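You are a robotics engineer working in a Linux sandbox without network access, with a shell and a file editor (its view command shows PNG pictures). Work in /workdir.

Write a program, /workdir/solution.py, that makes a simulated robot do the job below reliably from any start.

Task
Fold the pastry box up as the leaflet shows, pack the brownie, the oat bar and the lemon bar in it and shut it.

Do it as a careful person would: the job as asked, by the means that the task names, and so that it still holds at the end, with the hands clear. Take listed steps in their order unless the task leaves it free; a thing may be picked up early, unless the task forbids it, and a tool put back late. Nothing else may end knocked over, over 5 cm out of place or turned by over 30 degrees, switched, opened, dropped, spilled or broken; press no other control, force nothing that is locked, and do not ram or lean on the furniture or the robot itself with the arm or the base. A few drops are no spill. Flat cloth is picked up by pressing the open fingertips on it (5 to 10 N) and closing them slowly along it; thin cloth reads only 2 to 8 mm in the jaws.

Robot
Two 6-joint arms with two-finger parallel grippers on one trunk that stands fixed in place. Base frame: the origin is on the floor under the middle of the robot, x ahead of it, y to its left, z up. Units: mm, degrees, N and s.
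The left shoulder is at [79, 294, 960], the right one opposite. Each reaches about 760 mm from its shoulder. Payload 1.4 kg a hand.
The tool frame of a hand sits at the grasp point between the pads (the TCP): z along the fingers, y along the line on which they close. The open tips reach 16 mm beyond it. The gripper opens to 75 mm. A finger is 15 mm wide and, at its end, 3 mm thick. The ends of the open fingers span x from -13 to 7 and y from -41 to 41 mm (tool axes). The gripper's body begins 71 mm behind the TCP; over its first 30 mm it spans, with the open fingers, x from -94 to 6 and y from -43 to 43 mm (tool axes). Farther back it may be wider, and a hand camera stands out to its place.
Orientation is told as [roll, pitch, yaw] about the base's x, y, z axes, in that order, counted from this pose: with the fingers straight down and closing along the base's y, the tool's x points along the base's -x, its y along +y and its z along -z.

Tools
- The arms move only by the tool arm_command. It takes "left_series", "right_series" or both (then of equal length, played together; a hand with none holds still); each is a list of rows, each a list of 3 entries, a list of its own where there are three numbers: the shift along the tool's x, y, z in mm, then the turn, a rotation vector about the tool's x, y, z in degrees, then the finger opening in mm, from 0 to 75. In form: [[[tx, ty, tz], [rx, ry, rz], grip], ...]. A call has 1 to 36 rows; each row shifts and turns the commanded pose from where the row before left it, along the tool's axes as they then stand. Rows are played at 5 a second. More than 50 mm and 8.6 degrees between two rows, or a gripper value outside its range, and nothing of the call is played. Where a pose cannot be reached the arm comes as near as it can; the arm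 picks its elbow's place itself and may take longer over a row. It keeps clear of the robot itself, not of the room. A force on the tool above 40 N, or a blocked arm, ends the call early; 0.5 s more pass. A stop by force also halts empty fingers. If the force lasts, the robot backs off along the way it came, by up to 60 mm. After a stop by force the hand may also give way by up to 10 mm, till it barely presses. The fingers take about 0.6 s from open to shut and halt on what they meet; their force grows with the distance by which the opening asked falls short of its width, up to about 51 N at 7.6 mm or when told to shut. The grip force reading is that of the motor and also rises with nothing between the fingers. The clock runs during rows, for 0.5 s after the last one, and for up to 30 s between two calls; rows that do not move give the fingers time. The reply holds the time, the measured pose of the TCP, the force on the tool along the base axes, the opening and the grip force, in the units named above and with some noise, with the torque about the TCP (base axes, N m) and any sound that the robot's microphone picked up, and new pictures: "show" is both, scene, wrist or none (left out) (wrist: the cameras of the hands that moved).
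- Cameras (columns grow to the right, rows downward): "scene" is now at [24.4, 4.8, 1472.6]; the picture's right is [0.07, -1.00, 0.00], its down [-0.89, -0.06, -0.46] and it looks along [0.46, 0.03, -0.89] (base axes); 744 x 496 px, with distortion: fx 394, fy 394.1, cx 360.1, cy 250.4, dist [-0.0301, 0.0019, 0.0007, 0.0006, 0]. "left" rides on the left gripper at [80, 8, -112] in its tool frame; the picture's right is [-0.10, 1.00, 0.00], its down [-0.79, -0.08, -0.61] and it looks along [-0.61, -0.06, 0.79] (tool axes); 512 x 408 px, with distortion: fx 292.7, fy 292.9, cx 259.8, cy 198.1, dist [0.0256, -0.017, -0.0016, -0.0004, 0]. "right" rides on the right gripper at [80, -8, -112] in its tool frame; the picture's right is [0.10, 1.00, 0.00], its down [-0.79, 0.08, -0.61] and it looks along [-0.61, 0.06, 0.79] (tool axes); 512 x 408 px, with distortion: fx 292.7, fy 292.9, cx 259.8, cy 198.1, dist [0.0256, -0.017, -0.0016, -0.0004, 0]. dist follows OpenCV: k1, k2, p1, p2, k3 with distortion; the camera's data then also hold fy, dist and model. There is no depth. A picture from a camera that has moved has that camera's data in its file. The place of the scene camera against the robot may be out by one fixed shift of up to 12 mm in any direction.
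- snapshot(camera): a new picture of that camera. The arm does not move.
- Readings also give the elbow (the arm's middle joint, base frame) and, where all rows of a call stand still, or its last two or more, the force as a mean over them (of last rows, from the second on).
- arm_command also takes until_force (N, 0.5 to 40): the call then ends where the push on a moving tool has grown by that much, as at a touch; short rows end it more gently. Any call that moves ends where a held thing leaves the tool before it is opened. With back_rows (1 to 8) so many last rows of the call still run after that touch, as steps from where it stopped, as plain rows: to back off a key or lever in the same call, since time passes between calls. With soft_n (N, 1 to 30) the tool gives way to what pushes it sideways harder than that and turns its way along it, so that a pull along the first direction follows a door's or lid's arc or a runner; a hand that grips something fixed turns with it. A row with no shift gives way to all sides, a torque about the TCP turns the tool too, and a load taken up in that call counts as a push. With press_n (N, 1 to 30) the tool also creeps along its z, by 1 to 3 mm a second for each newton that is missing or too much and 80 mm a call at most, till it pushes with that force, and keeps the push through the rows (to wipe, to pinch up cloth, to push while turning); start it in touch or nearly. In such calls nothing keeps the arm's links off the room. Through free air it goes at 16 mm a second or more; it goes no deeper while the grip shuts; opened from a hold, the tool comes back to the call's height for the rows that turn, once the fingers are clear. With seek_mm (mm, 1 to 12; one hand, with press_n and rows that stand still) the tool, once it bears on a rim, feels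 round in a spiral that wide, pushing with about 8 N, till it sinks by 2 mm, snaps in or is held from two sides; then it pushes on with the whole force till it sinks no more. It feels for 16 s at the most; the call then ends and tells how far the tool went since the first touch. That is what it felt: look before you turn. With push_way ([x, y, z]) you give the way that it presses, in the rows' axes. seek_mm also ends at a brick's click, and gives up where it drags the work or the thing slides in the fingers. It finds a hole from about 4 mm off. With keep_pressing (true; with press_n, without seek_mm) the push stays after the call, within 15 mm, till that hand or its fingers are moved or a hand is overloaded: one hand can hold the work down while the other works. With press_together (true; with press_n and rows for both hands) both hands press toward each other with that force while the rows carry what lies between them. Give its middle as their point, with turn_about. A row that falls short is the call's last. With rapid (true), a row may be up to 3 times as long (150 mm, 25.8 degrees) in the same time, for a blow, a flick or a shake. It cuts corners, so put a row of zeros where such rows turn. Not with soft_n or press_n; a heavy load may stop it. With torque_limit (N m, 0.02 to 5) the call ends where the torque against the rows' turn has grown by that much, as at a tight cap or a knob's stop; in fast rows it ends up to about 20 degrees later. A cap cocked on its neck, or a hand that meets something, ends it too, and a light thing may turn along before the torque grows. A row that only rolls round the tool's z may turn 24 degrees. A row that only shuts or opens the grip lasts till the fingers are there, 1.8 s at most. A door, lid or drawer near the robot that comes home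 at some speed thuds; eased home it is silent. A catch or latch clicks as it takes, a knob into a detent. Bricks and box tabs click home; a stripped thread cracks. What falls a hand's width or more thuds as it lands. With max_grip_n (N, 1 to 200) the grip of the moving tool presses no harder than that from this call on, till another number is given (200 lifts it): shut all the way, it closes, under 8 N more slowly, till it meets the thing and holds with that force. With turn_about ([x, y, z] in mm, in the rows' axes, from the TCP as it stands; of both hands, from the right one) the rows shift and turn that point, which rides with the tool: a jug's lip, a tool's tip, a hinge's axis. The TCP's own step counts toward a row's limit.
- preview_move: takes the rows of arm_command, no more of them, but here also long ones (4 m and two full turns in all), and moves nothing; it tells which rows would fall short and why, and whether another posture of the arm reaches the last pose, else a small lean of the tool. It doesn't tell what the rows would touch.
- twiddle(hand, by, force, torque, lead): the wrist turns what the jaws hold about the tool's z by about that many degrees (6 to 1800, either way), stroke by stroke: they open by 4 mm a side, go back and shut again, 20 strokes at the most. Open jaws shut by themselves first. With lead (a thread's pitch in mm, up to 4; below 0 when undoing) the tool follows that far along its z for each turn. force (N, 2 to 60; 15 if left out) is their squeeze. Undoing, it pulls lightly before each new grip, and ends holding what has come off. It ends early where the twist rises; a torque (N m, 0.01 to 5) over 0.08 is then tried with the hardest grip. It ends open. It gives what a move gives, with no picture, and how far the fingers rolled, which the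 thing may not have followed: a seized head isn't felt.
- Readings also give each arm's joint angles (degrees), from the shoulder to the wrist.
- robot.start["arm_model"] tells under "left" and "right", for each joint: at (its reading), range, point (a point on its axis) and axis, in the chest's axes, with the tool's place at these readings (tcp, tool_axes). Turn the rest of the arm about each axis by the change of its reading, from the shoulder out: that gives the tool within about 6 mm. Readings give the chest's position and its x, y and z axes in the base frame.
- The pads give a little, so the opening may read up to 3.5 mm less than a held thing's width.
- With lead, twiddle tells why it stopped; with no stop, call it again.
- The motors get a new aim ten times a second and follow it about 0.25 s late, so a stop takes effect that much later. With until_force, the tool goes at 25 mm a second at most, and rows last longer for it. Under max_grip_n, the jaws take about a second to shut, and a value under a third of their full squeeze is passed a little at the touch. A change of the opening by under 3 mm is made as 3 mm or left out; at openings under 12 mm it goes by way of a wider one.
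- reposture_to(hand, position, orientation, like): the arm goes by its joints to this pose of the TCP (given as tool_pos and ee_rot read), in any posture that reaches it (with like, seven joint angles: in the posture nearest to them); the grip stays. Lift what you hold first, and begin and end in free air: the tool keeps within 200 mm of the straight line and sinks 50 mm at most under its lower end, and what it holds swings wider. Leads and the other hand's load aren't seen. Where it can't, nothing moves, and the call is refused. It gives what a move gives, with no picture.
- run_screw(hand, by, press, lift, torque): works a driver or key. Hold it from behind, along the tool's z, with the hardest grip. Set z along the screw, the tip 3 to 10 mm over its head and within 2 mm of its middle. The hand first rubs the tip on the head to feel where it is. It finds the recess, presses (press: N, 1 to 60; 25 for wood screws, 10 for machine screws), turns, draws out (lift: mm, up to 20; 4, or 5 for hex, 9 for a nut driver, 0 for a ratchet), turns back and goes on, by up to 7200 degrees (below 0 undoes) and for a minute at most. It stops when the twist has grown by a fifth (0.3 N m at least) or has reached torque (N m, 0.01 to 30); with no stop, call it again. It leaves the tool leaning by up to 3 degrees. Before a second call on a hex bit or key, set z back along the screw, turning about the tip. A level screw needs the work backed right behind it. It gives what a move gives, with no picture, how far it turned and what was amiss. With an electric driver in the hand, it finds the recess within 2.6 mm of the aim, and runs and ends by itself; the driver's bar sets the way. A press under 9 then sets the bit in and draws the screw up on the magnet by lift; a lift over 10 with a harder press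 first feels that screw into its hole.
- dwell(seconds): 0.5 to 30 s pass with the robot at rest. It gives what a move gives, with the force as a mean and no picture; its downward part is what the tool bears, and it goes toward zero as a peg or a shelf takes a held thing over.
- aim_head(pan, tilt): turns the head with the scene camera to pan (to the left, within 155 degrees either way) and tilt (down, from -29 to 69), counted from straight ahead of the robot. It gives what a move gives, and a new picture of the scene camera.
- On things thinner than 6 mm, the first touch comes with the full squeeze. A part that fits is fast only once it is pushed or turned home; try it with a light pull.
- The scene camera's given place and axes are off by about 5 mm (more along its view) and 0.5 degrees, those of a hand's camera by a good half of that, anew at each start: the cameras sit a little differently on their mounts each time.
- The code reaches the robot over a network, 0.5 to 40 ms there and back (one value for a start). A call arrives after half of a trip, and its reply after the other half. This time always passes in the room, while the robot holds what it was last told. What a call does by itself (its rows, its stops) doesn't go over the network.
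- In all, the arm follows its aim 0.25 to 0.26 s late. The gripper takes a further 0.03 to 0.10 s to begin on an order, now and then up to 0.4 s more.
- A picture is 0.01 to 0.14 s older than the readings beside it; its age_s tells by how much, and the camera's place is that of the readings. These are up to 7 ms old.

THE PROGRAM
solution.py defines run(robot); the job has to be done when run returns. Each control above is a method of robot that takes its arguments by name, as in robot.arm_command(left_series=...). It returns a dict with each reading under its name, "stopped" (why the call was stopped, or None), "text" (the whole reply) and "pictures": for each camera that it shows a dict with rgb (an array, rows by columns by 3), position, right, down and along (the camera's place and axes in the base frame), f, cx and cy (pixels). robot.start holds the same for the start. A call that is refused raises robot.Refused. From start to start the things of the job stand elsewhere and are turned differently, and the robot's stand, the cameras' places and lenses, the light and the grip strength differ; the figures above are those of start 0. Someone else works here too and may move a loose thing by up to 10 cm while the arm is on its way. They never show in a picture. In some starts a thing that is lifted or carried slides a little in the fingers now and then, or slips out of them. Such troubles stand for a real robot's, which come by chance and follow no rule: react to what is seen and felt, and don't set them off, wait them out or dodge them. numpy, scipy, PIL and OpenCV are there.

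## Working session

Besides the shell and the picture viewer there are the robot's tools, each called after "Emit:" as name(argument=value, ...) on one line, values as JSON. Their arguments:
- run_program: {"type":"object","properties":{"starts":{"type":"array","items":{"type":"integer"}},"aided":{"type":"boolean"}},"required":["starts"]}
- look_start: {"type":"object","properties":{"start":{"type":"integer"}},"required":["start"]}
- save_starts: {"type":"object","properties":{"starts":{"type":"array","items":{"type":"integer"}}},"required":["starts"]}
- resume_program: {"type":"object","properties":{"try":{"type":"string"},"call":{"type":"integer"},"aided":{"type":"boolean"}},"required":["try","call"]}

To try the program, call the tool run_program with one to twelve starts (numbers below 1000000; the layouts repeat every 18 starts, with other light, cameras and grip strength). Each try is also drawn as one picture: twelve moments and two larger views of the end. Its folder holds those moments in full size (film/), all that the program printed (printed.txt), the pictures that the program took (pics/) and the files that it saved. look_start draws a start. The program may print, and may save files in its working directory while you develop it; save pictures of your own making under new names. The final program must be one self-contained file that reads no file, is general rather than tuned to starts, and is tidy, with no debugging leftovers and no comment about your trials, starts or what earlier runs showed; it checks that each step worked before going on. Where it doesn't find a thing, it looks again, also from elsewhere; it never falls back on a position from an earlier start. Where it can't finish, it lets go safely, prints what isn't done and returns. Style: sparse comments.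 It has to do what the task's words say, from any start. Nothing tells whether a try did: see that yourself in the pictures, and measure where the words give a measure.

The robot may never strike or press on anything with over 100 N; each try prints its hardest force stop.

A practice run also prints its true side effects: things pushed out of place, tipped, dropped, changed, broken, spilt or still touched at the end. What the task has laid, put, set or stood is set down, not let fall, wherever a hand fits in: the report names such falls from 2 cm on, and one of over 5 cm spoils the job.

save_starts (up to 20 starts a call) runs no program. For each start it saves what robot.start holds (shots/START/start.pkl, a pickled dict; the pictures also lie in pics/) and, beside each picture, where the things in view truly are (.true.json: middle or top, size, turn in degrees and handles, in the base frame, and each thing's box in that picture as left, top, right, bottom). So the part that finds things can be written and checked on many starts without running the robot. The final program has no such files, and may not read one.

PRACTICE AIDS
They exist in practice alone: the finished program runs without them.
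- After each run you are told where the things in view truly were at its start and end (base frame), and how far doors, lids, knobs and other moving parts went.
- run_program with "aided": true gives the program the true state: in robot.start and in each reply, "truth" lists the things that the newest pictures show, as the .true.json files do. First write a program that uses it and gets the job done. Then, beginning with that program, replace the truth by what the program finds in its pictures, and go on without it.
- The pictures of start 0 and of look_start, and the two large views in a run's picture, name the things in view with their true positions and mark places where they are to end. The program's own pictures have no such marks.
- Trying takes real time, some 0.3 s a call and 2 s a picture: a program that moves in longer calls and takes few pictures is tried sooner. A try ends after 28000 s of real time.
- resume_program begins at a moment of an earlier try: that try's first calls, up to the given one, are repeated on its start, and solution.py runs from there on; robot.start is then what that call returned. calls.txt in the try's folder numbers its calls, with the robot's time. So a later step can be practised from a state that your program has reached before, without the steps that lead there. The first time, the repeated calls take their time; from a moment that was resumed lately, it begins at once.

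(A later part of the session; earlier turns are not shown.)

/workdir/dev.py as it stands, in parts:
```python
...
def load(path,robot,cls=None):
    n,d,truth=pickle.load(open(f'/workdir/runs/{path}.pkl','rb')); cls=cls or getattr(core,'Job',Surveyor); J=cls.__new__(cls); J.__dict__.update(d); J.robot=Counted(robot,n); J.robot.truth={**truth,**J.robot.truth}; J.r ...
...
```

```bash
cd /workdir; grep -n "^CAKES\|^HARD" src/*.py; cat lg.py; sed -n 14,22p runs/111_start319/full.txt | cut -c1-170; python3 lg.py 111_start319 right 57 70; cat runs/111_start319/printed.txt | tail -20 | cut -c1-400
```

```text
src/c_box.py:161:CAKES = {'brownie': vec(55, 55, 24), 'oat bar': vec(85, 45, 22), 'lemon bar': vec(70, 45, 21)}
src/c_box.py:162:HARD_CAKE = 'oat bar'
# lg.py run side first last : readings per call, with lag of the tips behind the command
from dev import *
C=calls(sys.argv[1]); sides=sys.argv[2].split(','); a,b=int(sys.argv[3]),int(sys.argv[4])
for i,(n,k,arg,r,cmd) in enumerate(C):
    if a<=n<=b and 'left_tool_pos' in r:
        s='%d %s'%(n,k[:5] if k!='arm_command' else 'x%d'%max(len(v) for x,v in arg.items() if 'series' in x))
        for side in sides:
            T=read_pose(r,side); c=C[min(i+1,len(C)-1)][4][side]
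            s+=' | tip %s lag %s rot %s o %.1f g %.1f F %s'%(apply(T,TIP)-(0,0,740),apply(T,TIP)-apply(c,TIP),rotvec(inv(c)@T),r[side+'_opening'],r[side+'_gripper_force'],np.round(r[side+'_ft_force']))
        print(s,r.get('heard') or '')
[55] carry lemon bar right (604.9 -130.0 0 y114.0) (572.5 -128.2 0 y134.8) [ 4.9 -4.2  5. ] 33.0
[57] close lemon bar (616.6 -135.8 0 y109.8) [11.7 -5.8  0. ] 0.8 1.0 true [ 611. -128.] 114.0
[57] carry lemon bar right (616.6 -135.8 0 y109.8) (572.5 -128.2 0 y134.8) [ 4.9 -4.2  5. ] 44.0
[59] close lemon bar (615.7 -136.6 0 y112.8) [-0.8 -0.8  0. ] 0.8 1.0 true [ 611. -128.] 114.0
[61] gripped 39.3 0.0
[63] seen held 0.5 False
[65] seen held 0.7 False
[68] lowered 38.9
[69] seen held 0.8 False
58 x4 | tip [ 633.6 -119.3   52.5] lag [ 0.2  0.3 -0.9] rot [-0.1  0.2 -0.2] o 74.9 g 0.1 F [-0.  0. -0.] 
60 x14 | tip [ 637.9 -123.9   31.4] lag [ 5.6 -4.2 12.7] rot [ 0.4 -2.7 -0. ] o 74.9 g 0.2 F [-3. -1.  9.] 
61 x12 | tip [ 642.8 -122.9   32.8] lag [10.4 -3.2 14.1] rot [-0.2 -3.7  0.7] o 39.3 g 0.0 F [-2. -0.  6.] 
62 x4 | tip [ 633.7 -121.5   36.9] lag [ 1.3 -1.6  0.1] rot [ 0.1 -0.9 -0.6] o 39.3 g 0.1 F [-4. -3. -0.] 
64 x5 | tip [ 584.2 -114.7   44.9] lag [-1.3  0.6 -1.9] rot [ 0.   0.3 -0.5] o 39.3 g 0.0 F [ 2.  2. -0.] 
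68 x8 | tip [ 587.5 -115.    27.6] lag [ 2.2  0.1 12.2] rot [-0.1 -1.4 -0.3] o 38.9 g 0.1 F [-4.  2. 12.] 
70 x4 | tip [ 597.2 -114.3   28.9] lag [11.9  0.7 13.5] rot [-1.2 -2.7  2. ] o 53.1 g 0.2 F [-2. -1.  7.] 
```

```bash
cd /workdir; cat src/f_rig.py
```

```text
# ---------------------------------------------------------------- moving the robot

class Stopped(Failed):
    pass


class Slipped(Failed):
    pass


def read_pose(reading, side):
    R = Rotation.from_euler('xyz', reading[side + '_ee_rot'], degrees=True).as_matrix()
    return frame(reading[side + '_tool_pos'], R) @ DOWN


class Hand:
    """Keeps an arm's aim and translates between true and read poses."""
    # Unknowns: joint offsets, joint give under weight, the arm's base, the camera's mount.
    USUAL = np.array([0] * 6 + [0.03, 0.12, 0.32, 0.05] + [0, 0, 0, 0.15, -0.5] + [0] * 6, float)
    SPREAD = np.array([1, 1, 1, 2.5, 2.5, 2.5] + [0.05, 0.12, 0.12, 0.15] + [14, 12, 5, 0.4, 0.5] + [3, 3, 5, 0.3, 0.3, 0.3])

    def __init__(self, side, reading):
        self.side = side
        self.command = read_pose(reading, side)
        self.lens = inv(self.command) @ View(reading['pictures'][side]).told
        self.grip = float(np.clip(reading[side + '_opening'], 0, 75))
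        self.shots, self.tips = [], []
        self.adopt(np.zeros(len(self.SPREAD)))

    def adopt(self, errors):
        self.errors = errors
        x = errors + self.USUAL
        root = frame(shoulder_of(self.side))
        self.offset, self.flex = x[:6], np.r_[0, x[6:10], 0]
        self.base = root @ nudge(np.r_[x[10:15], 0]) @ inv(root)
        self.mount = self.lens @ nudge(x[15:])

    def shift(self, by):
        """Until its next flight, the hand is taken to lie that much farther."""
        self.base = frame(by) @ self.base

    def bend(self, q):
        return self.offset + self.flex * gravity_levers(self.side, q)

    def joints(self, T):
        return joints_for(self.side, inv(self.base) @ T)

    def pose(self, q):
        return self.base @ skeleton(self.side, q)[0]

    def true(self, read):
        q = joints_for(self.side, read)
        return self.pose(q + self.bend(q))

    def as_read(self, T):
        q = self.joints(T)
        if (q[..., 2] < FORE_BEND + 3).any():
            raise Failed(f'the {self.side} hand cannot reach that far')
        return skeleton(self.side, q - self.bend(q - self.bend(q)))[0]

    def leaning(self, T, force, point):
        """The aim at which the soft joints hold the tool at T while its point presses with that force."""
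        def place(q):
            return origin(self.pose(q) @ frame(point))

        q = self.joints(T)
        torque = vec(*(((place(q + d) - place(q)) * force).sum(-1) for d in np.eye(6) * 0.01)) / math.radians(10)
        return np.where((q[..., 2] > FORE_BEND + 3)[..., None, None], self.pose(q + JOINT_GIVE * torque), T)

    def spheres(self, T, opening):
        return apply(self.base, arm_spheres(self.side, self.joints(T), opening))

    @property
    def aim(self):
        return self.true(self.command)


class Rig:
    def __init__(self, robot):
        self.robot, self.reading = robot, robot.start
        self.hands = {side: Hand(side, robot.start) for side in SIDE}
        self.head_shift, self.head_error = np.eye(4), np.eye(4)
        self.heard = ''

    def pose(self, side):
        return self.hands[side].true(read_pose(self.reading, side))

    def opening(self, side):
        return self.reading[side + '_opening']

    def squeeze(self, side):
        return self.reading[side + '_gripper_force']

    def spheres(self, side):
        return self.hands[side].spheres(self.pose(side), self.opening(side))

    def play(self, paths, grips=None, carrying=False, **options):
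        """Plays true poses, one a row; a grip is one number or one a row. Short lists stay at their last entry."""
        paths = {side: join(path) for side, path in paths.items()}
        grips = {side: np.atleast_1d((grips or {}).get(side, hand.grip)).clip(0, 75) for side, hand in self.hands.items()}
        count = max(len(a) for a in (*paths.values(), *grips.values()))

        def filled(a):
            return a[np.arange(count).clip(0, len(a) - 1)]

        aims = {side: filled(paths.get(side, join(hand.aim))) for side, hand in self.hands.items()}
        grips = {side: filled(grips[side]) for side in SIDE}
        if arm_gap(*(self.hands[side].spheres(aims[side], grips[side]) for side in SIDE)).min() < -3:
            raise Failed('the arms would meet')
        commands = {side: self.hands[side].as_read(aims[side]) for side in SIDE}
        sides, done = list(paths), 0
        for _ in range(count + 3):
            done = self.play_some(sides, commands, grips, done, options)
            why = self.reading['stopped']
            if why:
                self.forget_aims(paths)
                if 'left the tool' not in why:
                    raise Stopped(why)
                if carrying:
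                    raise Slipped(why)
                sides, done = list(SIDE), min(done, count - 1)
            if done >= count:
                return

    def play_some(self, sides, commands, grips, first, options):
        """Sends one call's worth of rows from first on, and tells with which row to go on."""
        series, source = {side: [] for side in sides}, []
        last = {side: self.hands[side].command for side in sides}
        for i in range(first, len(commands[sides[0]])):
            parts = max(steps_between(last[side], commands[side][i], 49, 8.5) for side in sides)
            if source and len(source) + parts > 36:
                break
            for side in sides:
                way = blend(last[side], commands[side][i], np.arange(parts + 1) / parts)
                series[side] += [[list(d[:3]), list(d[3:]), float(grips[side][i])] for d in twist(inv(way[:-1]) @ way[1:])]
                last[side] = commands[side][i]
            source += [i] * parts
        self.reading = self.robot.arm_command(**{side + '_series': series[side] for side in sides}, **options)
        self.heard += self.reading.get('heard') or ''
        row = re.search(r'row (\d+)', self.reading['stopped'] or '')
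        i = source[min(int(row[1]), len(source)) - 1] if row else source[-1]
        for side in sides:
            self.hands[side].command, self.hands[side].grip = commands[side][i], float(grips[side][i])
        return i + 1

    def forget_aims(self, moved):
        """A stop sets both aims to where the hands are; those that were moving get theirs anew."""
        for side, hand in self.hands.items():
            hand.command = read_pose(self.reading, side)
        for side in moved:
            with contextlib.suppress(Failed):
                self.reposture(side)

    def reposture(self, side):
        command = self.hands[side].command
        orientation = Rotation.from_matrix((command @ DOWN)[:3, :3]).as_euler('xyz', degrees=True)
        try:
            self.reading = self.robot.reposture_to(hand=side, position=list(origin(command)), orientation=list(orientation),
                                                   like=self.reading[side + '_joint angles'])
            why = self.reading['stopped']
        except self.robot.Refused as refusal:
            why = refusal
        if why:
            self.forget_aims(())
            raise Failed(f'the {side} hand is held back: {why}')

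    def go(self, side, path, grip=None, force=None, point=TIP, **options):
        """Moves one hand; force is what its point is to press with."""
        path = path if force is None else self.hands[side].leaning(path, force, point)
        self.play({side: path}, None if grip is None else {side: grip}, **options)

    def set_grip(self, side, opening, rows=3, **options):
        self.go(side, self.hands[side].aim, [opening] * rows, **options)

    def wait(self, seconds):
        self.reading = self.robot.dwell(seconds=seconds)
        self.heard += self.reading.get('heard') or ''

    def settle(self, side):
        """In free air: brings a hand that was held back onto its aim."""
        distance, angle = apart(self.hands[side].command, read_pose(self.reading, side))
        if distance > 6 or angle > 2:
            self.reposture(side)

    def view(self, camera):
        view = View(self.reading['pictures'][camera])
        view.arms = [self.spheres(side) for side in SIDE]
        if camera == 'scene':
            view.T = self.head_shift @ view.told @ self.head_error
        else:
            view.read, view.slop = read_pose(self.reading, camera), 2.5
            view.T = self.pose(camera) @ self.hands[camera].mount
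        return view

    def look(self, camera):
        self.reading = {**self.reading, 'pictures': self.robot.snapshot(camera=camera)['pictures']}
        return self.view(camera)

    def turn_head(self, pan, tilt):
        self.reading = self.robot.aim_head(pan=pan, tilt=tilt)
        return self.view('scene')


# ---------------------------------------------------------------- keeping clear
# A margin is zero where something gets too tight; it counts about one for each millimetre to spare.

ROOMY = 25
ARMS_APART = 35


class Mover(Rig):
    """Knows where things stand and moves the hands round them."""
    setbacks = 0

    def __init__(self, robot):
        super().__init__(robot)
        self.table, self.blocks, self.cakes, self.box, self.angles = np.eye(4), [], {}, None, {}
        self.packed, self.load = {}, None
        self.greys = {}  # the table's shade in each camera
        self.busy = {}  # hands at work, each with the way that it has to go back along before it lets go, if any

    def whim(self, shape):
        """Random costs, so that what has just failed is tried another way."""
        return np.random.default_rng(self.setbacks).uniform(0, 4 * min(self.setbacks, 3), shape)

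    def all_cakes(self):
        return {**self.cakes, **{name: self.box @ T for name, T in self.packed.items()}}

    def room_gap(self, P, radii):
        return np.min([(block.distance(P) - radii).min(-1) for block in self.blocks] + [np.full(P.shape[:-2], 999)], 0)

    def inland(self, P):
        return apply(inv(self.table), P)[..., 1]

    def cake_gap(self, P, radii, but=None):
        cakes = self.all_cakes() if but else self.cakes
        gaps = [(cake_block(name, T).distance(P) - radii).min(-1) for name, T in cakes.items() if name != but]
        return np.min(gaps + [np.full(P.shape[:-2], 999)], 0)

    def margin(self, side, T, opening=0, box=None, angles=None, touch=(), other=None, tips=False):
        """How much room an arm has. Its fingers may meet the panels or the cake in touch, its very tips all panels."""
        hand = self.hands[side]
        q = hand.joints(T)
        read = q - hand.bend(q)
        panels = {} if box is None else {name: box @ pose for name, pose in unfold(angles).items()
                                         if (apply(pose, PANELS[name].outline)[..., 2] > 8).any() or (origin(box)[..., 2] > TABLE + 5).any()}
        shape = np.broadcast_shapes(q.shape[:-1], np.shape(opening), *(p.shape[:-2] for p in panels.values()),
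                                    () if other is None else other.shape[:-2])
        margin = np.broadcast_to(3 * (slack(read) - 2), shape).copy()
        ok = margin > -20
        margin[~ok] -= 60

        def each(a, axes):
            return np.broadcast_to(a, shape + np.shape(a)[np.ndim(a) - axes:])[ok]

        if not ok.any():
            return margin
        S = apply(hand.base, arm_spheres(side, each(q, 1), each(opening, 0)))
        believed = arm_spheres(side, each(read, 1), each(opening, 0))
        cake = next((name for name in touch if name in CAKES), None)
        first = 0 if tips else TIPS
        gaps = [margin[ok], self.room_gap(S, RADII) - (0 if cake and not tips else 8), 2 * self.cake_gap(S, RADII, cake) - 4,
                3 * (S[:, FINGERS:, 2] - RADII[FINGERS:] - TABLE - CARD).min(1)]
        if tips:
            gaps.append(1.5 * (S[:, :FINGERS, 2] - RADII[:FINGERS] - TABLE - CARD).min(1))
        elif not cake:
            gaps.append(np.where(S[:, :2, 2] < TABLE + 9, self.inland(S[:, :2]) - 6, 999).min(1))
        for block, P, spare in ((CHEST, S, 3), (CHEST, believed, 11), (NECK, believed, 15), (SHOULDERS[side], believed, 15)):
            gaps.append(2 * ((block.distance(P[:, :-3]) - RADII[:-3]).min(1) - spare))
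        for name, pose in panels.items():
            start = FINGERS if name in touch else first
            block = Block(each(pose, 2), PANELS[name].low, PANELS[name].high)
            gaps.append((1.5 if tips else 3) * (block.distance(S[:, start:-4]) - RADII[start:-4]).min(1))
        if other is not None:
            gaps.append(arm_gap(S, each(other, 2)) - ARMS_APART)
        margin[ok] = np.min(gaps, 0)
        return margin

    def arm_margin(self, side, T):
        """How far an aim keeps from what the robot would hold it back at: its joints' ends and its chest."""
        q = self.hands[side].joints(T)
        q = q - self.hands[side].bend(q)
        return np.minimum(3 * slack(q), 2 * ((CHEST.distance(arm_spheres(side, q, 0)[..., :-3, :]) - RADII[:-3]).min(-1) - 11))

    def free_margin(self, side, T, opening):
        margin = self.margin(side, T, opening, self.box, self.angles, self.load[1:2] if self.load else (), self.spheres(OTHER[side]), True)
        return np.minimum(margin, self.load_margin(T)) if self.load else margin

    def find_way(self, start, goal, margin, travel, spread, bias=0, least=0):
        """A path of numbers from start to goal that keeps its margin, with the margin at each point.

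        travel tells how many millimetres a step in the numbers comes to.
        """
        ends = margin(np.array([start, goal]))
        length = travel(goal - start)

        def ways(x, count):
            t = np.linspace(0, 1, count)[:, None]
            bumps = np.stack([np.interp(t, (0, 0.25, 0.75, 1), k) for k in ((0, 1, 0, 0), (0, 0, 1, 0))])
            return start + t * (goal - start) + (x.reshape(len(x), 2, 1, -1) * bumps).sum(1)

        def lack(way):
            gone = np.cumsum(travel(np.diff(way, axis=1, prepend=way[:, :1])), 1)
            left = gone[:, -1:] - gone
            wanted = np.minimum(ROOMY, np.minimum(ends[0] - 2 + 0.3 * gone, ends[1] - 2 + 0.3 * left))
            return np.maximum(wanted - margin(way), 0), gone[:, -1]

        def score(x):
            short, gone = lack(ways(x, count))
            return -short.max(1) - short.mean(1) - (gone - length) / 100

        best, dense = np.zeros(2 * len(start)), int(length / 8) + 30
        for count, wide in ((int(length / 30) + 12, 0.6), (int(length / 15) + 20, 1.5), (dense, 1)):
            if lack(ways(best[None], dense))[0].max() < (3 if wide < 1 else 12):
                break
            centre = np.tile(bias * np.ones(len(start)), 2) if wide != 1 else best
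            best, _ = search(score, centre, np.tile(spread, 2) * wide, 100, 14, enough=-3)
        way = ways(best[None], dense)[0]
        margins = margin(way)
        if margins.min() < min(least, ends.min() - 6):
            raise Failed('found no free way')
        return way, margins

    def paced(self, way, margins, travel, fastest=45):
        """Picks rows from a dense path: short ones where it is tight."""
        tight = np.min([np.pad(margins, 3, 'edge')[i:i + len(margins)] for i in range(7)], 0)
        clock = np.cumsum(travel(np.diff(way, axis=0, prepend=way[:1])) / np.clip(1.4 * tight, 10, fastest) + 1e-6)
        ticks = np.linspace(0, clock[-1], math.ceil(clock[-1]) + 1)[1:]
        return np.array([np.interp(ticks, clock, column) for column in way.T]).T

    def fly(self, side, T, opening=None):
        """Takes a free hand to T."""
        hand = self.hands[side]
        opening = hand.grip if opening is None else opening
        if opening < hand.grip - 3.5:
            self.narrow(side, opening)
        hand.adopt(hand.errors)

        def travel(dq):
            return norm(dq * (8, 6, 7, 5, 4.5, 5))

        way, margins = self.find_way(hand.joints(hand.aim), hand.joints(T), lambda q: self.free_margin(side, hand.pose(q), hand.grip),
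                                     travel, vec(14, 14, 16, 22, 14, 20), vec(0, -4, -5, 9, 0, 0))
        path = join(hand.pose(self.paced(way, margins, travel)), T, T)
        self.go(side, path, [hand.grip] * (len(path) - 2) + [opening], carrying=bool(self.load))
        self.settle(side)

    def narrow(self, side, opening):
        """Closes empty jaws, once they are clear of what they held."""
        hand, wide = self.hands[side], self.hands[side].grip
        for attempt in range(3):
            margins = self.free_margin(side, hand.aim, np.linspace(wide, opening, 12))
            if attempt or margins.min() < min(20, margins[0] - 3):
                self.withdraw(side, 25)
            self.set_grip(side, opening, max_grip_n=200)
            if self.opening(side) < opening + (3 if opening else 1.2):
                return
            self.set_grip(side, wide)
        raise Failed(f'something is caught in the {side} hand')

    def reaches(self, side, T):
        q = self.hands[side].joints(T)
        return slack(q - self.hands[side].bend(q)) > 0.5

    def within_reach(self, side, way):
        """A path as far as the hand can follow it."""
        return way[:max(np.cumprod(self.reaches(side, way)).sum(), 1)]

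    def leave_by(self, side, way):
        """Takes a hand away along a path, pitched about its tips where the wrist would not bend far enough."""
        pivot = frame(apply(way, TIP))[:, None] @ turn(Z, heading(side, origin(way[0])))
        T = pivot @ turn(Y, -np.arange(0, 19, 1.5)) @ inv(pivot) @ way[:, None]
        self.go(side, self.within_reach(side, T[np.arange(len(T)), self.reaches(side, T).argmax(1)]))
        self.busy.pop(side, None)

    def withdraw(self, side, distance):
        """Draws a hand back along its fingers."""
        self.leave_by(side, back_off(self.hands[side].aim, np.linspace(0, distance, int(distance / 12) + 2)))

    def stand_aside(self, side, points=None, avoid=None, card=None):
        """Parks a free hand where it hides none of the points, away from the arm's spheres in avoid and the points in card."""
        hand = self.hands[side]
        bearing, radius, height, pitch = combinations(np.arange(-80, 71, 10), (150, 210, 280), (190, 250, 330), (0, 25)).T
        tips = shoulder_of(side) * (1, 1, 0) + vec(radius * cosd(bearing), radius * sind(bearing), TABLE + height)
        T = join(hand.aim, tip_at(tips, bearing, pitch))
        S = hand.spheres(T, 30)
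        cost = 3 * np.maximum(ROOMY + 5 - self.free_margin(side, T, 30), 0) + norm(S - S[0]).mean(1) / 40
        cost[0] -= 8
        if avoid is not None:
            cost += 2 * np.maximum(ARMS_APART + 45 - arm_gap(S[:, None], avoid.reshape(-1, len(RADII), 3)).min(1), 0)
        if card is not None:
            cost += 2 * np.maximum(40 - (norm(S[:, :, None] - card[::3]).min(-1) - RADII).min(-1), 0)
        if points is not None:
            cost += [100 * hidden_by(centres, origin(self.eye), points).mean() for centres in S]
        if cost.argmin():
            self.fly(side, T[cost.argmin()], 0)
```

```bash
cd /workdir; python3 - <<'E'
import pickle,glob
from dev import *
for run in ('111_start307','111_start319'):
    last=None
    for f in sorted(glob.glob(f'runs/{run}/ck*.pkl')):
        n,d,t=pickle.load(open(f,'rb'))
        s=str(t.get('lemon bar'))
        if s!=last: print(run,n,s[:300])
        last=s
E
python3 lg.py 111_start319 right 229 242;python3 lg.py 111_start319 right 422 436; python3 lg.py 111_start319 right 902 935;  echo; python3 lg.py 111_start307 left 178 192; python3 lg.py 111_start307 left 770 785
```

```text
111_start307 54 {'name': 'lemon bar', 'centre': [442.0, -108.0, 750.0], 'size': [70.0, 45.0, 21.0], 'yaw': 35.0, 'tilt': 0, 'foot_top_z': [740.0, 761.0]}
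111_start307 325 {'name': 'lemon bar', 'centre': [253.0, 577.0, 750.0], 'size': [70.0, 45.0, 21.0], 'yaw': 30.0, 'tilt': 0, 'foot_top_z': [740.0, 761.0]}
111_start307 783 {'name': 'lemon bar', 'centre': [392.0, -72.0, 753.0], 'size': [70.0, 45.0, 21.0], 'yaw': 11.0, 'tilt': 0, 'foot_top_z': [743.0, 764.0]}
111_start319 55 {'name': 'lemon bar', 'centre': [611.0, -128.0, 750.0], 'size': [70.0, 45.0, 21.0], 'yaw': 114.0, 'tilt': 0, 'foot_top_z': [740.0, 761.0]}
111_start319 71 {'name': 'lemon bar', 'centre': [614.0, -128.0, 750.0], 'size': [70.0, 45.0, 21.0], 'yaw': 114.0, 'tilt': 0, 'foot_top_z': [739.0, 760.0]}
111_start319 241 {'name': 'lemon bar', 'centre': [577.0, -117.0, 750.0], 'size': [70.0, 45.0, 21.0], 'yaw': 134.0, 'tilt': 0, 'foot_top_z': [739.0, 760.0]}
111_start319 537 {'name': 'lemon bar', 'centre': [616.0, -140.0, 750.0], 'size': [70.0, 45.0, 21.0], 'yaw': -165.0, 'tilt': 0, 'foot_top_z': [739.0, 760.0]}
111_start319 920 {'name': 'lemon bar', 'centre': [614.0, -137.0, 750.0], 'size': [70.0, 45.0, 21.0], 'yaw': -165.0, 'tilt': 0, 'foot_top_z': [739.0, 760.0]}
111_start319 934 {'name': 'lemon bar', 'centre': [545.0, 79.0, 753.0], 'size': [70.0, 45.0, 21.0], 'yaw': -149.0, 'tilt': 0, 'foot_top_z': [742.0, 763.0]}
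111_start319 957 {'name': 'lemon bar', 'centre': [545.0, 81.0, 753.0], 'size': [70.0, 45.0, 21.0], 'yaw': -149.0, 'tilt': 0, 'foot_top_z': [742.0, 763.0]}
229 x5 | tip [ 636.2 -119.    52.7] lag [-1.7  0.5 -1.1] rot [ 0.1  0.2 -0.3] o 74.9 g 0.1 F [ 4.  2. -1.] 
231 x14 | tip [ 634.6 -118.9   20.2] lag [-0.1 -0.2  1.4] rot [ 0.2 -0.2 -0.1] o 74.9 g 0.0 F [-3. -1.  0.] 
232 x12 | tip [ 635.  -118.6   20. ] lag [0. 0. 0.] rot [0. 0. 0.] o 39.6 g 4.1 F [ 1.  1. -1.] 
233 repos | tip [ 635.  -118.6   20. ] lag [-0. -0.  0.] rot [ 0.1 -0.   0.1] o 39.6 g 4.5 F [1. 1. 0.] 
234 x6 | tip [ 634.9 -118.6   19.7] lag [0.2 0.2 0.8] rot [ 0.1 -0.1  0. ] o 39.6 g 3.9 F [0. 0. 2.] 
235 x4 | tip [ 633.4 -118.6   34.4] lag [-1.4  0.3 -2.6] rot [ 0.3  0.  -0.2] o 39.6 g 4.2 F [-2. -1. -2.] 
236 x5 | tip [ 583.4 -113.8   46. ] lag [-2.2  1.4 -0.8] rot [-0.1  0.5 -0.2] o 39.6 g 4.2 F [-2. -1. -0.] 
239 x8 | tip [ 584.2 -114.3   16. ] lag [-1.1  0.7  0.6] rot [-0.2  0.3  0.1] o 39.6 g 4.5 F [0. 1. 1.] 
240 x4 | tip [ 585.  -114.6   15.4] lag [-0.3  0.5 -0. ] rot [-0.2  0.2 -0.1] o 53.5 g 0.2 F [-2. -1.  0.] 
241 x6 | tip [ 584.9 -113.9   48.9] lag [-0.6  1.4 -2.9] rot [ 0.   0.3 -0.3] o 53.5 g 0.1 F [ 0. -0. -2.] 
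242 x11 | tip [ 585.6 -113.7   49.7] lag [-0.   1.6 -2.1] rot [-0.1  0.3 -0.3] o 53.5 g 0.2 F [-0.  1. -0.] 
422 x16 | tip [ 587.3 -120.5   46.8] lag [-1.2 -2.1 -0.2] rot [ 0.   0.1 -0. ] o 74.9 g 0.1 F [-1. -0.  0.] 
424 x14 | tip [ 595.7 -116.    12.9] lag [ 0.3 -0.7  1.2] rot [-0.2  0.  -0.2] o 74.9 g 0.1 F [-3. -1.  0.] 
425 x12 | tip [ 596.4 -116.2   12.1] lag [ 1.  -0.9  0.4] rot [-0.   0.   0.1] o 40.3 g 4.0 F [3. 2. 1.] 
426 x4 | tip [ 594.6 -116.6   26.9] lag [-0.8 -1.1 -2.8] rot [ 0.3  0.1 -0.2] o 40.3 g 4.0 F [-1. -1. -2.] 
427 x12 | tip [ 636.9 -135.6   42.1] lag [-2.1 -0.6 -2.8] rot [0.3 0.2 0. ] o 40.3 g 4.0 F [-2.  0. -1.] 
430 x8 | tip [ 637.9 -136.4   14.7] lag [-1.2 -1.7  1. ] rot [0.4 0.1 0.1] o 40.3 g 3.4 F [-5. -1.  2.] 
431 x4 | tip [ 638.9 -136.9   14.9] lag [-0.2 -2.1  1.2] rot [ 0.3 -0.  -0.1] o 54.1 g 0.1 F [3. 0. 2.] 
432 x6 | tip [ 638.9 -137.6   49.1] lag [-0.1 -2.5 -0.8] rot [ 0.3 -0.  -0. ] o 54.1 g 0.0 F [ 5.  1. -1.] 
433 x3 | tip [ 637.2 -136.6   48.6] lag [-1.8 -1.5 -1.3] rot [ 0.1  0.2 -0.1] o 0.0 g 42.9 F [ 4.  1. -0.] 
434 x15 | tip [ 337.5 -192.7  188.6] lag [-0.9  2.1 -1.6] rot [0.  0.2 0. ] o 0.0 g 42.7 F [2. 0. 0.] 
435 x20 | tip [ 337.4 -192.4  188.5] lag [-1.   2.4 -1.7] rot [0.  0.2 0. ] o 0.0 g 42.4 F [2. 0. 0.] 
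902 x4 | tip [ 629.1 -130.    53.3] lag [-0.5  0.2 -2.8] rot [0.2 0.3 0. ] o 74.9 g 0.0 F [ 1.  1. -1.] 
904 x14 | tip [ 626.4 -127.7   22.1] lag [-0.   1.1  1.2] rot [ 0.   0.  -0.2] o 74.9 g 0.1 F [-4. -0.  0.] 
905 x12 | tip [ 626.3 -128.3   21.5] lag [0. 0. 0.] rot [0. 0. 0.] o 39.9 g 0.1 F [3. 1. 0.] 
906 repos | tip [ 626.  -128.6   21.5] lag [-0.3 -0.3 -0. ] rot [ 0.   0.  -0.1] o 38.0 g 6.1 F [ 3.  1. -2.] 
907 x8 | tip [ 625.8 -128.4   21.2] lag [-0.6  0.4  0.3] rot [-0.2  0.  -0.2] o 39.9 g 0.4 F [-0. -1. -0.] 
908 x4 | tip [ 624.4 -129.6   35.1] lag [-2.1 -0.7 -3.9] rot [-0.1  0.4 -0.2] o 39.9 g 0.4 F [ 1.  0. -2.] 
910 x11 | tip [561.5  95.3  98.8] lag [-1.1  0.4  2. ] rot [-0.   0.1 -0.2] o 39.9 g 0.1 F [-2. -2.  0.] 
912 dwell | tip [561.5  95.3  98.8] lag [-1.1  0.4  2. ] rot [-0.   0.1 -0.2] o 39.9 g 0.1 F [-3. -2. -0.] 
915 x1 | tip [561.6  95.4  99.9] lag [0.1 0.1 1.1] rot [-0. -0.  0.] o 39.9 g 0.1 F [-1. -2. -0.] 
916 x4 | tip [561.6  95.4  99.9] lag [0.1 0.1 1.1] rot [-0. -0.  0.] o 55.8 g 0.1 F [ 0. -0.  1.] 
917 x6 | tip [534.5  80.7 143.8] lag [-1.7  0.6 -1. ] rot [-0.1  0.3  0.1] o 55.8 g 0.1 F [4. 4. 0.] 
918 x3 | tip [535.8  80.7 146.4] lag [-0.5  0.7  1.6] rot [-0.1 -0.   0.1] o 0.0 g 32.6 F [-3. -2.  0.] 
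919 x13 | tip [ 314.9 -144.4  191.4] lag [ 0.1  2.2 -0.1] rot [0.2 0.1 0. ] o 0.0 g 32.7 F [ 0. -1. -0.] 
921 x12 | tip [ 627.7 -125.9   58.5] lag [-0.2  2.9  2.3] rot [-0.1 -0.2 -0. ] o 74.9 g 0.2 F [-3. -0.  0.] 
923 x14 | tip [ 625.8 -128.7   21.5] lag [-0.8  0.3  0.6] rot [-0.  -0.1 -0.1] o 74.9 g 0.0 F [-2. -0.  0.] 
924 x12 | tip [ 626.5 -129.    21.4] lag [-0.  -0.   0.5] rot [-0.  -0.2 -0.1] o 39.3 g 1.0 F [2. 1. 1.] 
925 x4 | tip [ 624.3 -129.2   35.3] lag [-2.4 -0.1 -3.7] rot [-0.   0.3 -0. ] o 39.3 g 1.1 F [ 1.  0. -2.] 
927 x11 | tip [561.7  92.9  96. ] lag [-0.8 -1.9 -0.8] rot [-0.2  0.3 -0.1] o 39.3 g 1.2 F [-4. -3. -1.] 
929 x13 | tip [561.5  96.4  27. ] lag [-1.   0.8  1.3] rot [-0.3  0.4 -0.1] o 39.3 g 1.2 F [-3. -3.  2.] 
930 x4 | tip [561.3  96.   24.9] lag [-1.2  0.3 -0.8] rot [-0.2  0.3 -0.2] o 53.1 g 0.1 F [ 2.  1. -0.] 
931 x6 | tip [561.4  94.7  95.4] lag [-1.1 -0.  -1.4] rot [-0.3 -0.  -0.3] o 53.1 g 0.1 F [-3. -2. -1.] 
932 x3 | tip [561.1  93.7  96.8] lag [-1.4 -1.   0. ] rot [-0.   0.1 -0.1] o 0.0 g 41.5 F [ 3.  1. -0.] 
933 x16 | tip [ 316.2 -146.8  191.9] lag [ 1.4 -0.1  0.4] rot [0.2 0.  0. ] o 0.0 g 41.7 F [1. 2. 2.] 
935 x11 | tip [523.3 -15.7  87.8] lag [ 0.3 -1.4  2.1] rot [-0.1 -0.2 -0.4] o 0.0 g 42.1 F [-3. -0.  0.] 

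179 x14 | tip [ 442.5 -104.9    7. ] lag [0.1 0.7 1.6] rot [-0.   0.1 -0.4] o 74.6 g 0.0 F [-1.  3.  0.] 
180 x12 | tip [ 442.9 -105.1    4.5] lag [0. 0. 0.] rot [0. 0. 0.] o 40.3 g 0.7 F [ 1. -4.  1.] 
181 repos | tip [ 442.7 -105.5    4.5] lag [-0.2 -0.4  0. ] rot [ 0.1 -0.   0.1] o 40.3 g 11.6 F [ 2. -5. -1.] 
182 x6 | tip [ 442.8 -105.     4.4] lag [0. 0. 0.] rot [0. 0. 0.] o 38.1 g 2.4 F [ 0. -1. -0.] 
183 repos | tip [ 442.8 -105.     4.4] lag [0. 0. 0.] rot [0. 0. 0.] o 38.1 g 2.3 F [-0. -1. -1.] 
184 x5 | tip [ 442.6 -104.8    4.5] lag [ 0.2  0.8 -0.9] rot [ 0.2 -0.  -0.1] o 38.1 g 1.9 F [ 0. -2. -1.] 
185 x4 | tip [ 441.7 -104.3   20.1] lag [-0.7  1.1 -3.4] rot [-0.1  0.1  0.3] o 38.1 g 1.3 F [ 0. -0. -2.] 
186 x36 | tip [249.8 557.5  26.3] lag [-2.6 -0.3 -0.5] rot [-0.4  0.5 -0.5] o 38.1 g 1.5 F [ 1.  0. -0.] 
187 x1 | tip [249.8 557.5  26.3] lag [-2.6 -0.3 -0.5] rot [-0.4  0.5 -0.5] o 38.1 g 1.8 F [0. 1. 0.] 
189 x8 | tip [252.4 558.1  -4. ] lag [0.4 0.8 0.6] rot [-0.2 -0.4  0. ] o 38.1 g 2.1 F [-1. -1.  2.] 
190 x4 | tip [253.9 554.7  -3.4] lag [ 1.9 -2.6  1.2] rot [ 1.1 -0.2 -0.4] o 51.9 g 0.0 F [-3. -6.  6.] 
191 x6 | tip [252.2 558.6  32.3] lag [-0.2  0.7  0.4] rot [ 0.   0.2 -0.2] o 52.1 g 0.0 F [ 1.  1. -3.] 
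192 x23 | tip [251.9 557.6  32.2] lag [-0.5 -0.3  0.3] rot [ 0.1  0.2 -0.2] o 52.1 g 0.0 F [ 2.  0. -1.] 
770 x19 | tip [260.6 562.1  37.6] lag [-0.3 -1.1  1.6] rot [-0.1 -0.   0. ] o 75.0 g 0.1 F [-1. -1.  1.] 
772 x14 | tip [266.  566.4   2.8] lag [-0.9 -0.7  1.9] rot [-0.1  0.1  0.1] o 75.0 g 0.0 F [-0. -1.  2.] 
773 x12 | tip [266.4 566.4   1.9] lag [-0.5 -0.7  1. ] rot [0.  0.2 0.1] o 39.4 g 1.3 F [-1.  0.  2.] 
774 x4 | tip [265.3 565.7  18.5] lag [-1.7 -1.4 -0.5] rot [0.  0.4 0. ] o 39.4 g 1.6 F [ 0. -0. -2.] 
775 x30 | tip [401.8 -59.5  76.7] lag [-1.4 -0.8 -0.2] rot [-0.   0.2  0.1] o 39.4 g 1.0 F [-2.  2. -1.] 
778 x13 | tip [401.1 -59.7   6.2] lag [-2.  -0.6  0.4] rot [-0.1  0.2  0.1] o 39.4 g 1.4 F [ 0. -1. -0.] 
779 x4 | tip [402.  -58.8   5.8] lag [-1.1  0.3 -0. ] rot [-0.2  0.3 -0. ] o 53.2 g 0.1 F [-0.  0.  0.] 
780 x6 | tip [402.9 -58.9  75.6] lag [-0.3 -0.1 -1.3] rot [-0.2  0.3 -0. ] o 53.2 g 0.1 F [ 1. -0. -1.] 
781 x3 | tip [403.1 -58.6  76.5] lag [-0.1  0.2 -0.4] rot [-0.2  0.1 -0. ] o 0.0 g 33.5 F [-0.  1. -0.] 
782 x16 | tip [308.  207.  191.8] lag [0.1 0.5 0.7] rot [-0.4  0.1 -0.1] o 0.0 g 33.4 F [-2.  1.  0.] 
784 x12 | tip [308.2 206.9 191.9] lag [0.3 0.4 0.8] rot [-0.4  0.1 -0. ] o 0.0 g 33.4 F [-1.  1. -0.] 
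```

```bash
cd /workdir; ls runs/111_start319/ | grep -v "^obs\|^aim\|^ck\|^close"; ls runs/111_start319/pics | sed -n 1,60p | tr '\n' ' '; sed -n 58,72p runs/111_start319/calls.txt | cut -c1-200; ls runs | tail -20
```

```text
calls.txt
film
film.png
full.txt
log.pkl
pics
printed.txt
solution.py
000_left.json 000_left.png 000_right.json 000_right.png 000_scene.json 000_scene.png 006_scene.json 006_scene.png 007_scene.json 007_scene.png 010_scene.json 010_scene.png 014_left.json 014_left.png 017_left.json 017_left.png 020_left.json 020_left.png 023_left.json 023_left.png 027_left.json 027_left.png 030_left.json 030_left.png 034_left.json 034_left.png 037_left.json 037_left.png 041_scene.json 041_scene.png 045_right.json 045_right.png 048_right.json 048_right.png 052_right.json 052_right.png 054_right.json 054_right.png 058_right.json 058_right.png 060_right.json 060_right.png 064_right.json 064_right.png 067_right.json 067_right.png 070_scene.json 070_scene.png 071_scene.json 071_scene.png 074_right.json 074_right.png 076_right.json 076_right.png 081_right.json 081_right.png 083_right.json 083_right.png 084_scene.json 084_scene.png 58 155.9 s arm_command
59 156.0 s snapshot
60 160.6 s arm_command
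61 165.6 s arm_command
62 167.0 s arm_command
63 167.0 s snapshot
64 168.6 s arm_command
65 168.7 s snapshot
66 168.7 s snapshot
67 168.9 s snapshot
68 172.4 s arm_command
69 172.4 s snapshot
70 173.9 s arm_command
71 175.7 s arm_command
72 179.7 s arm_command
110_start206
110_start207
110_start208
110_start209
110_start210
110_start212
110_start214
110_start215
111_start306
111_start307
111_start308
111_start310
111_start312
111_start313
111_start315
111_start316
111_start319
111_start321
111_start322
111_start330
```

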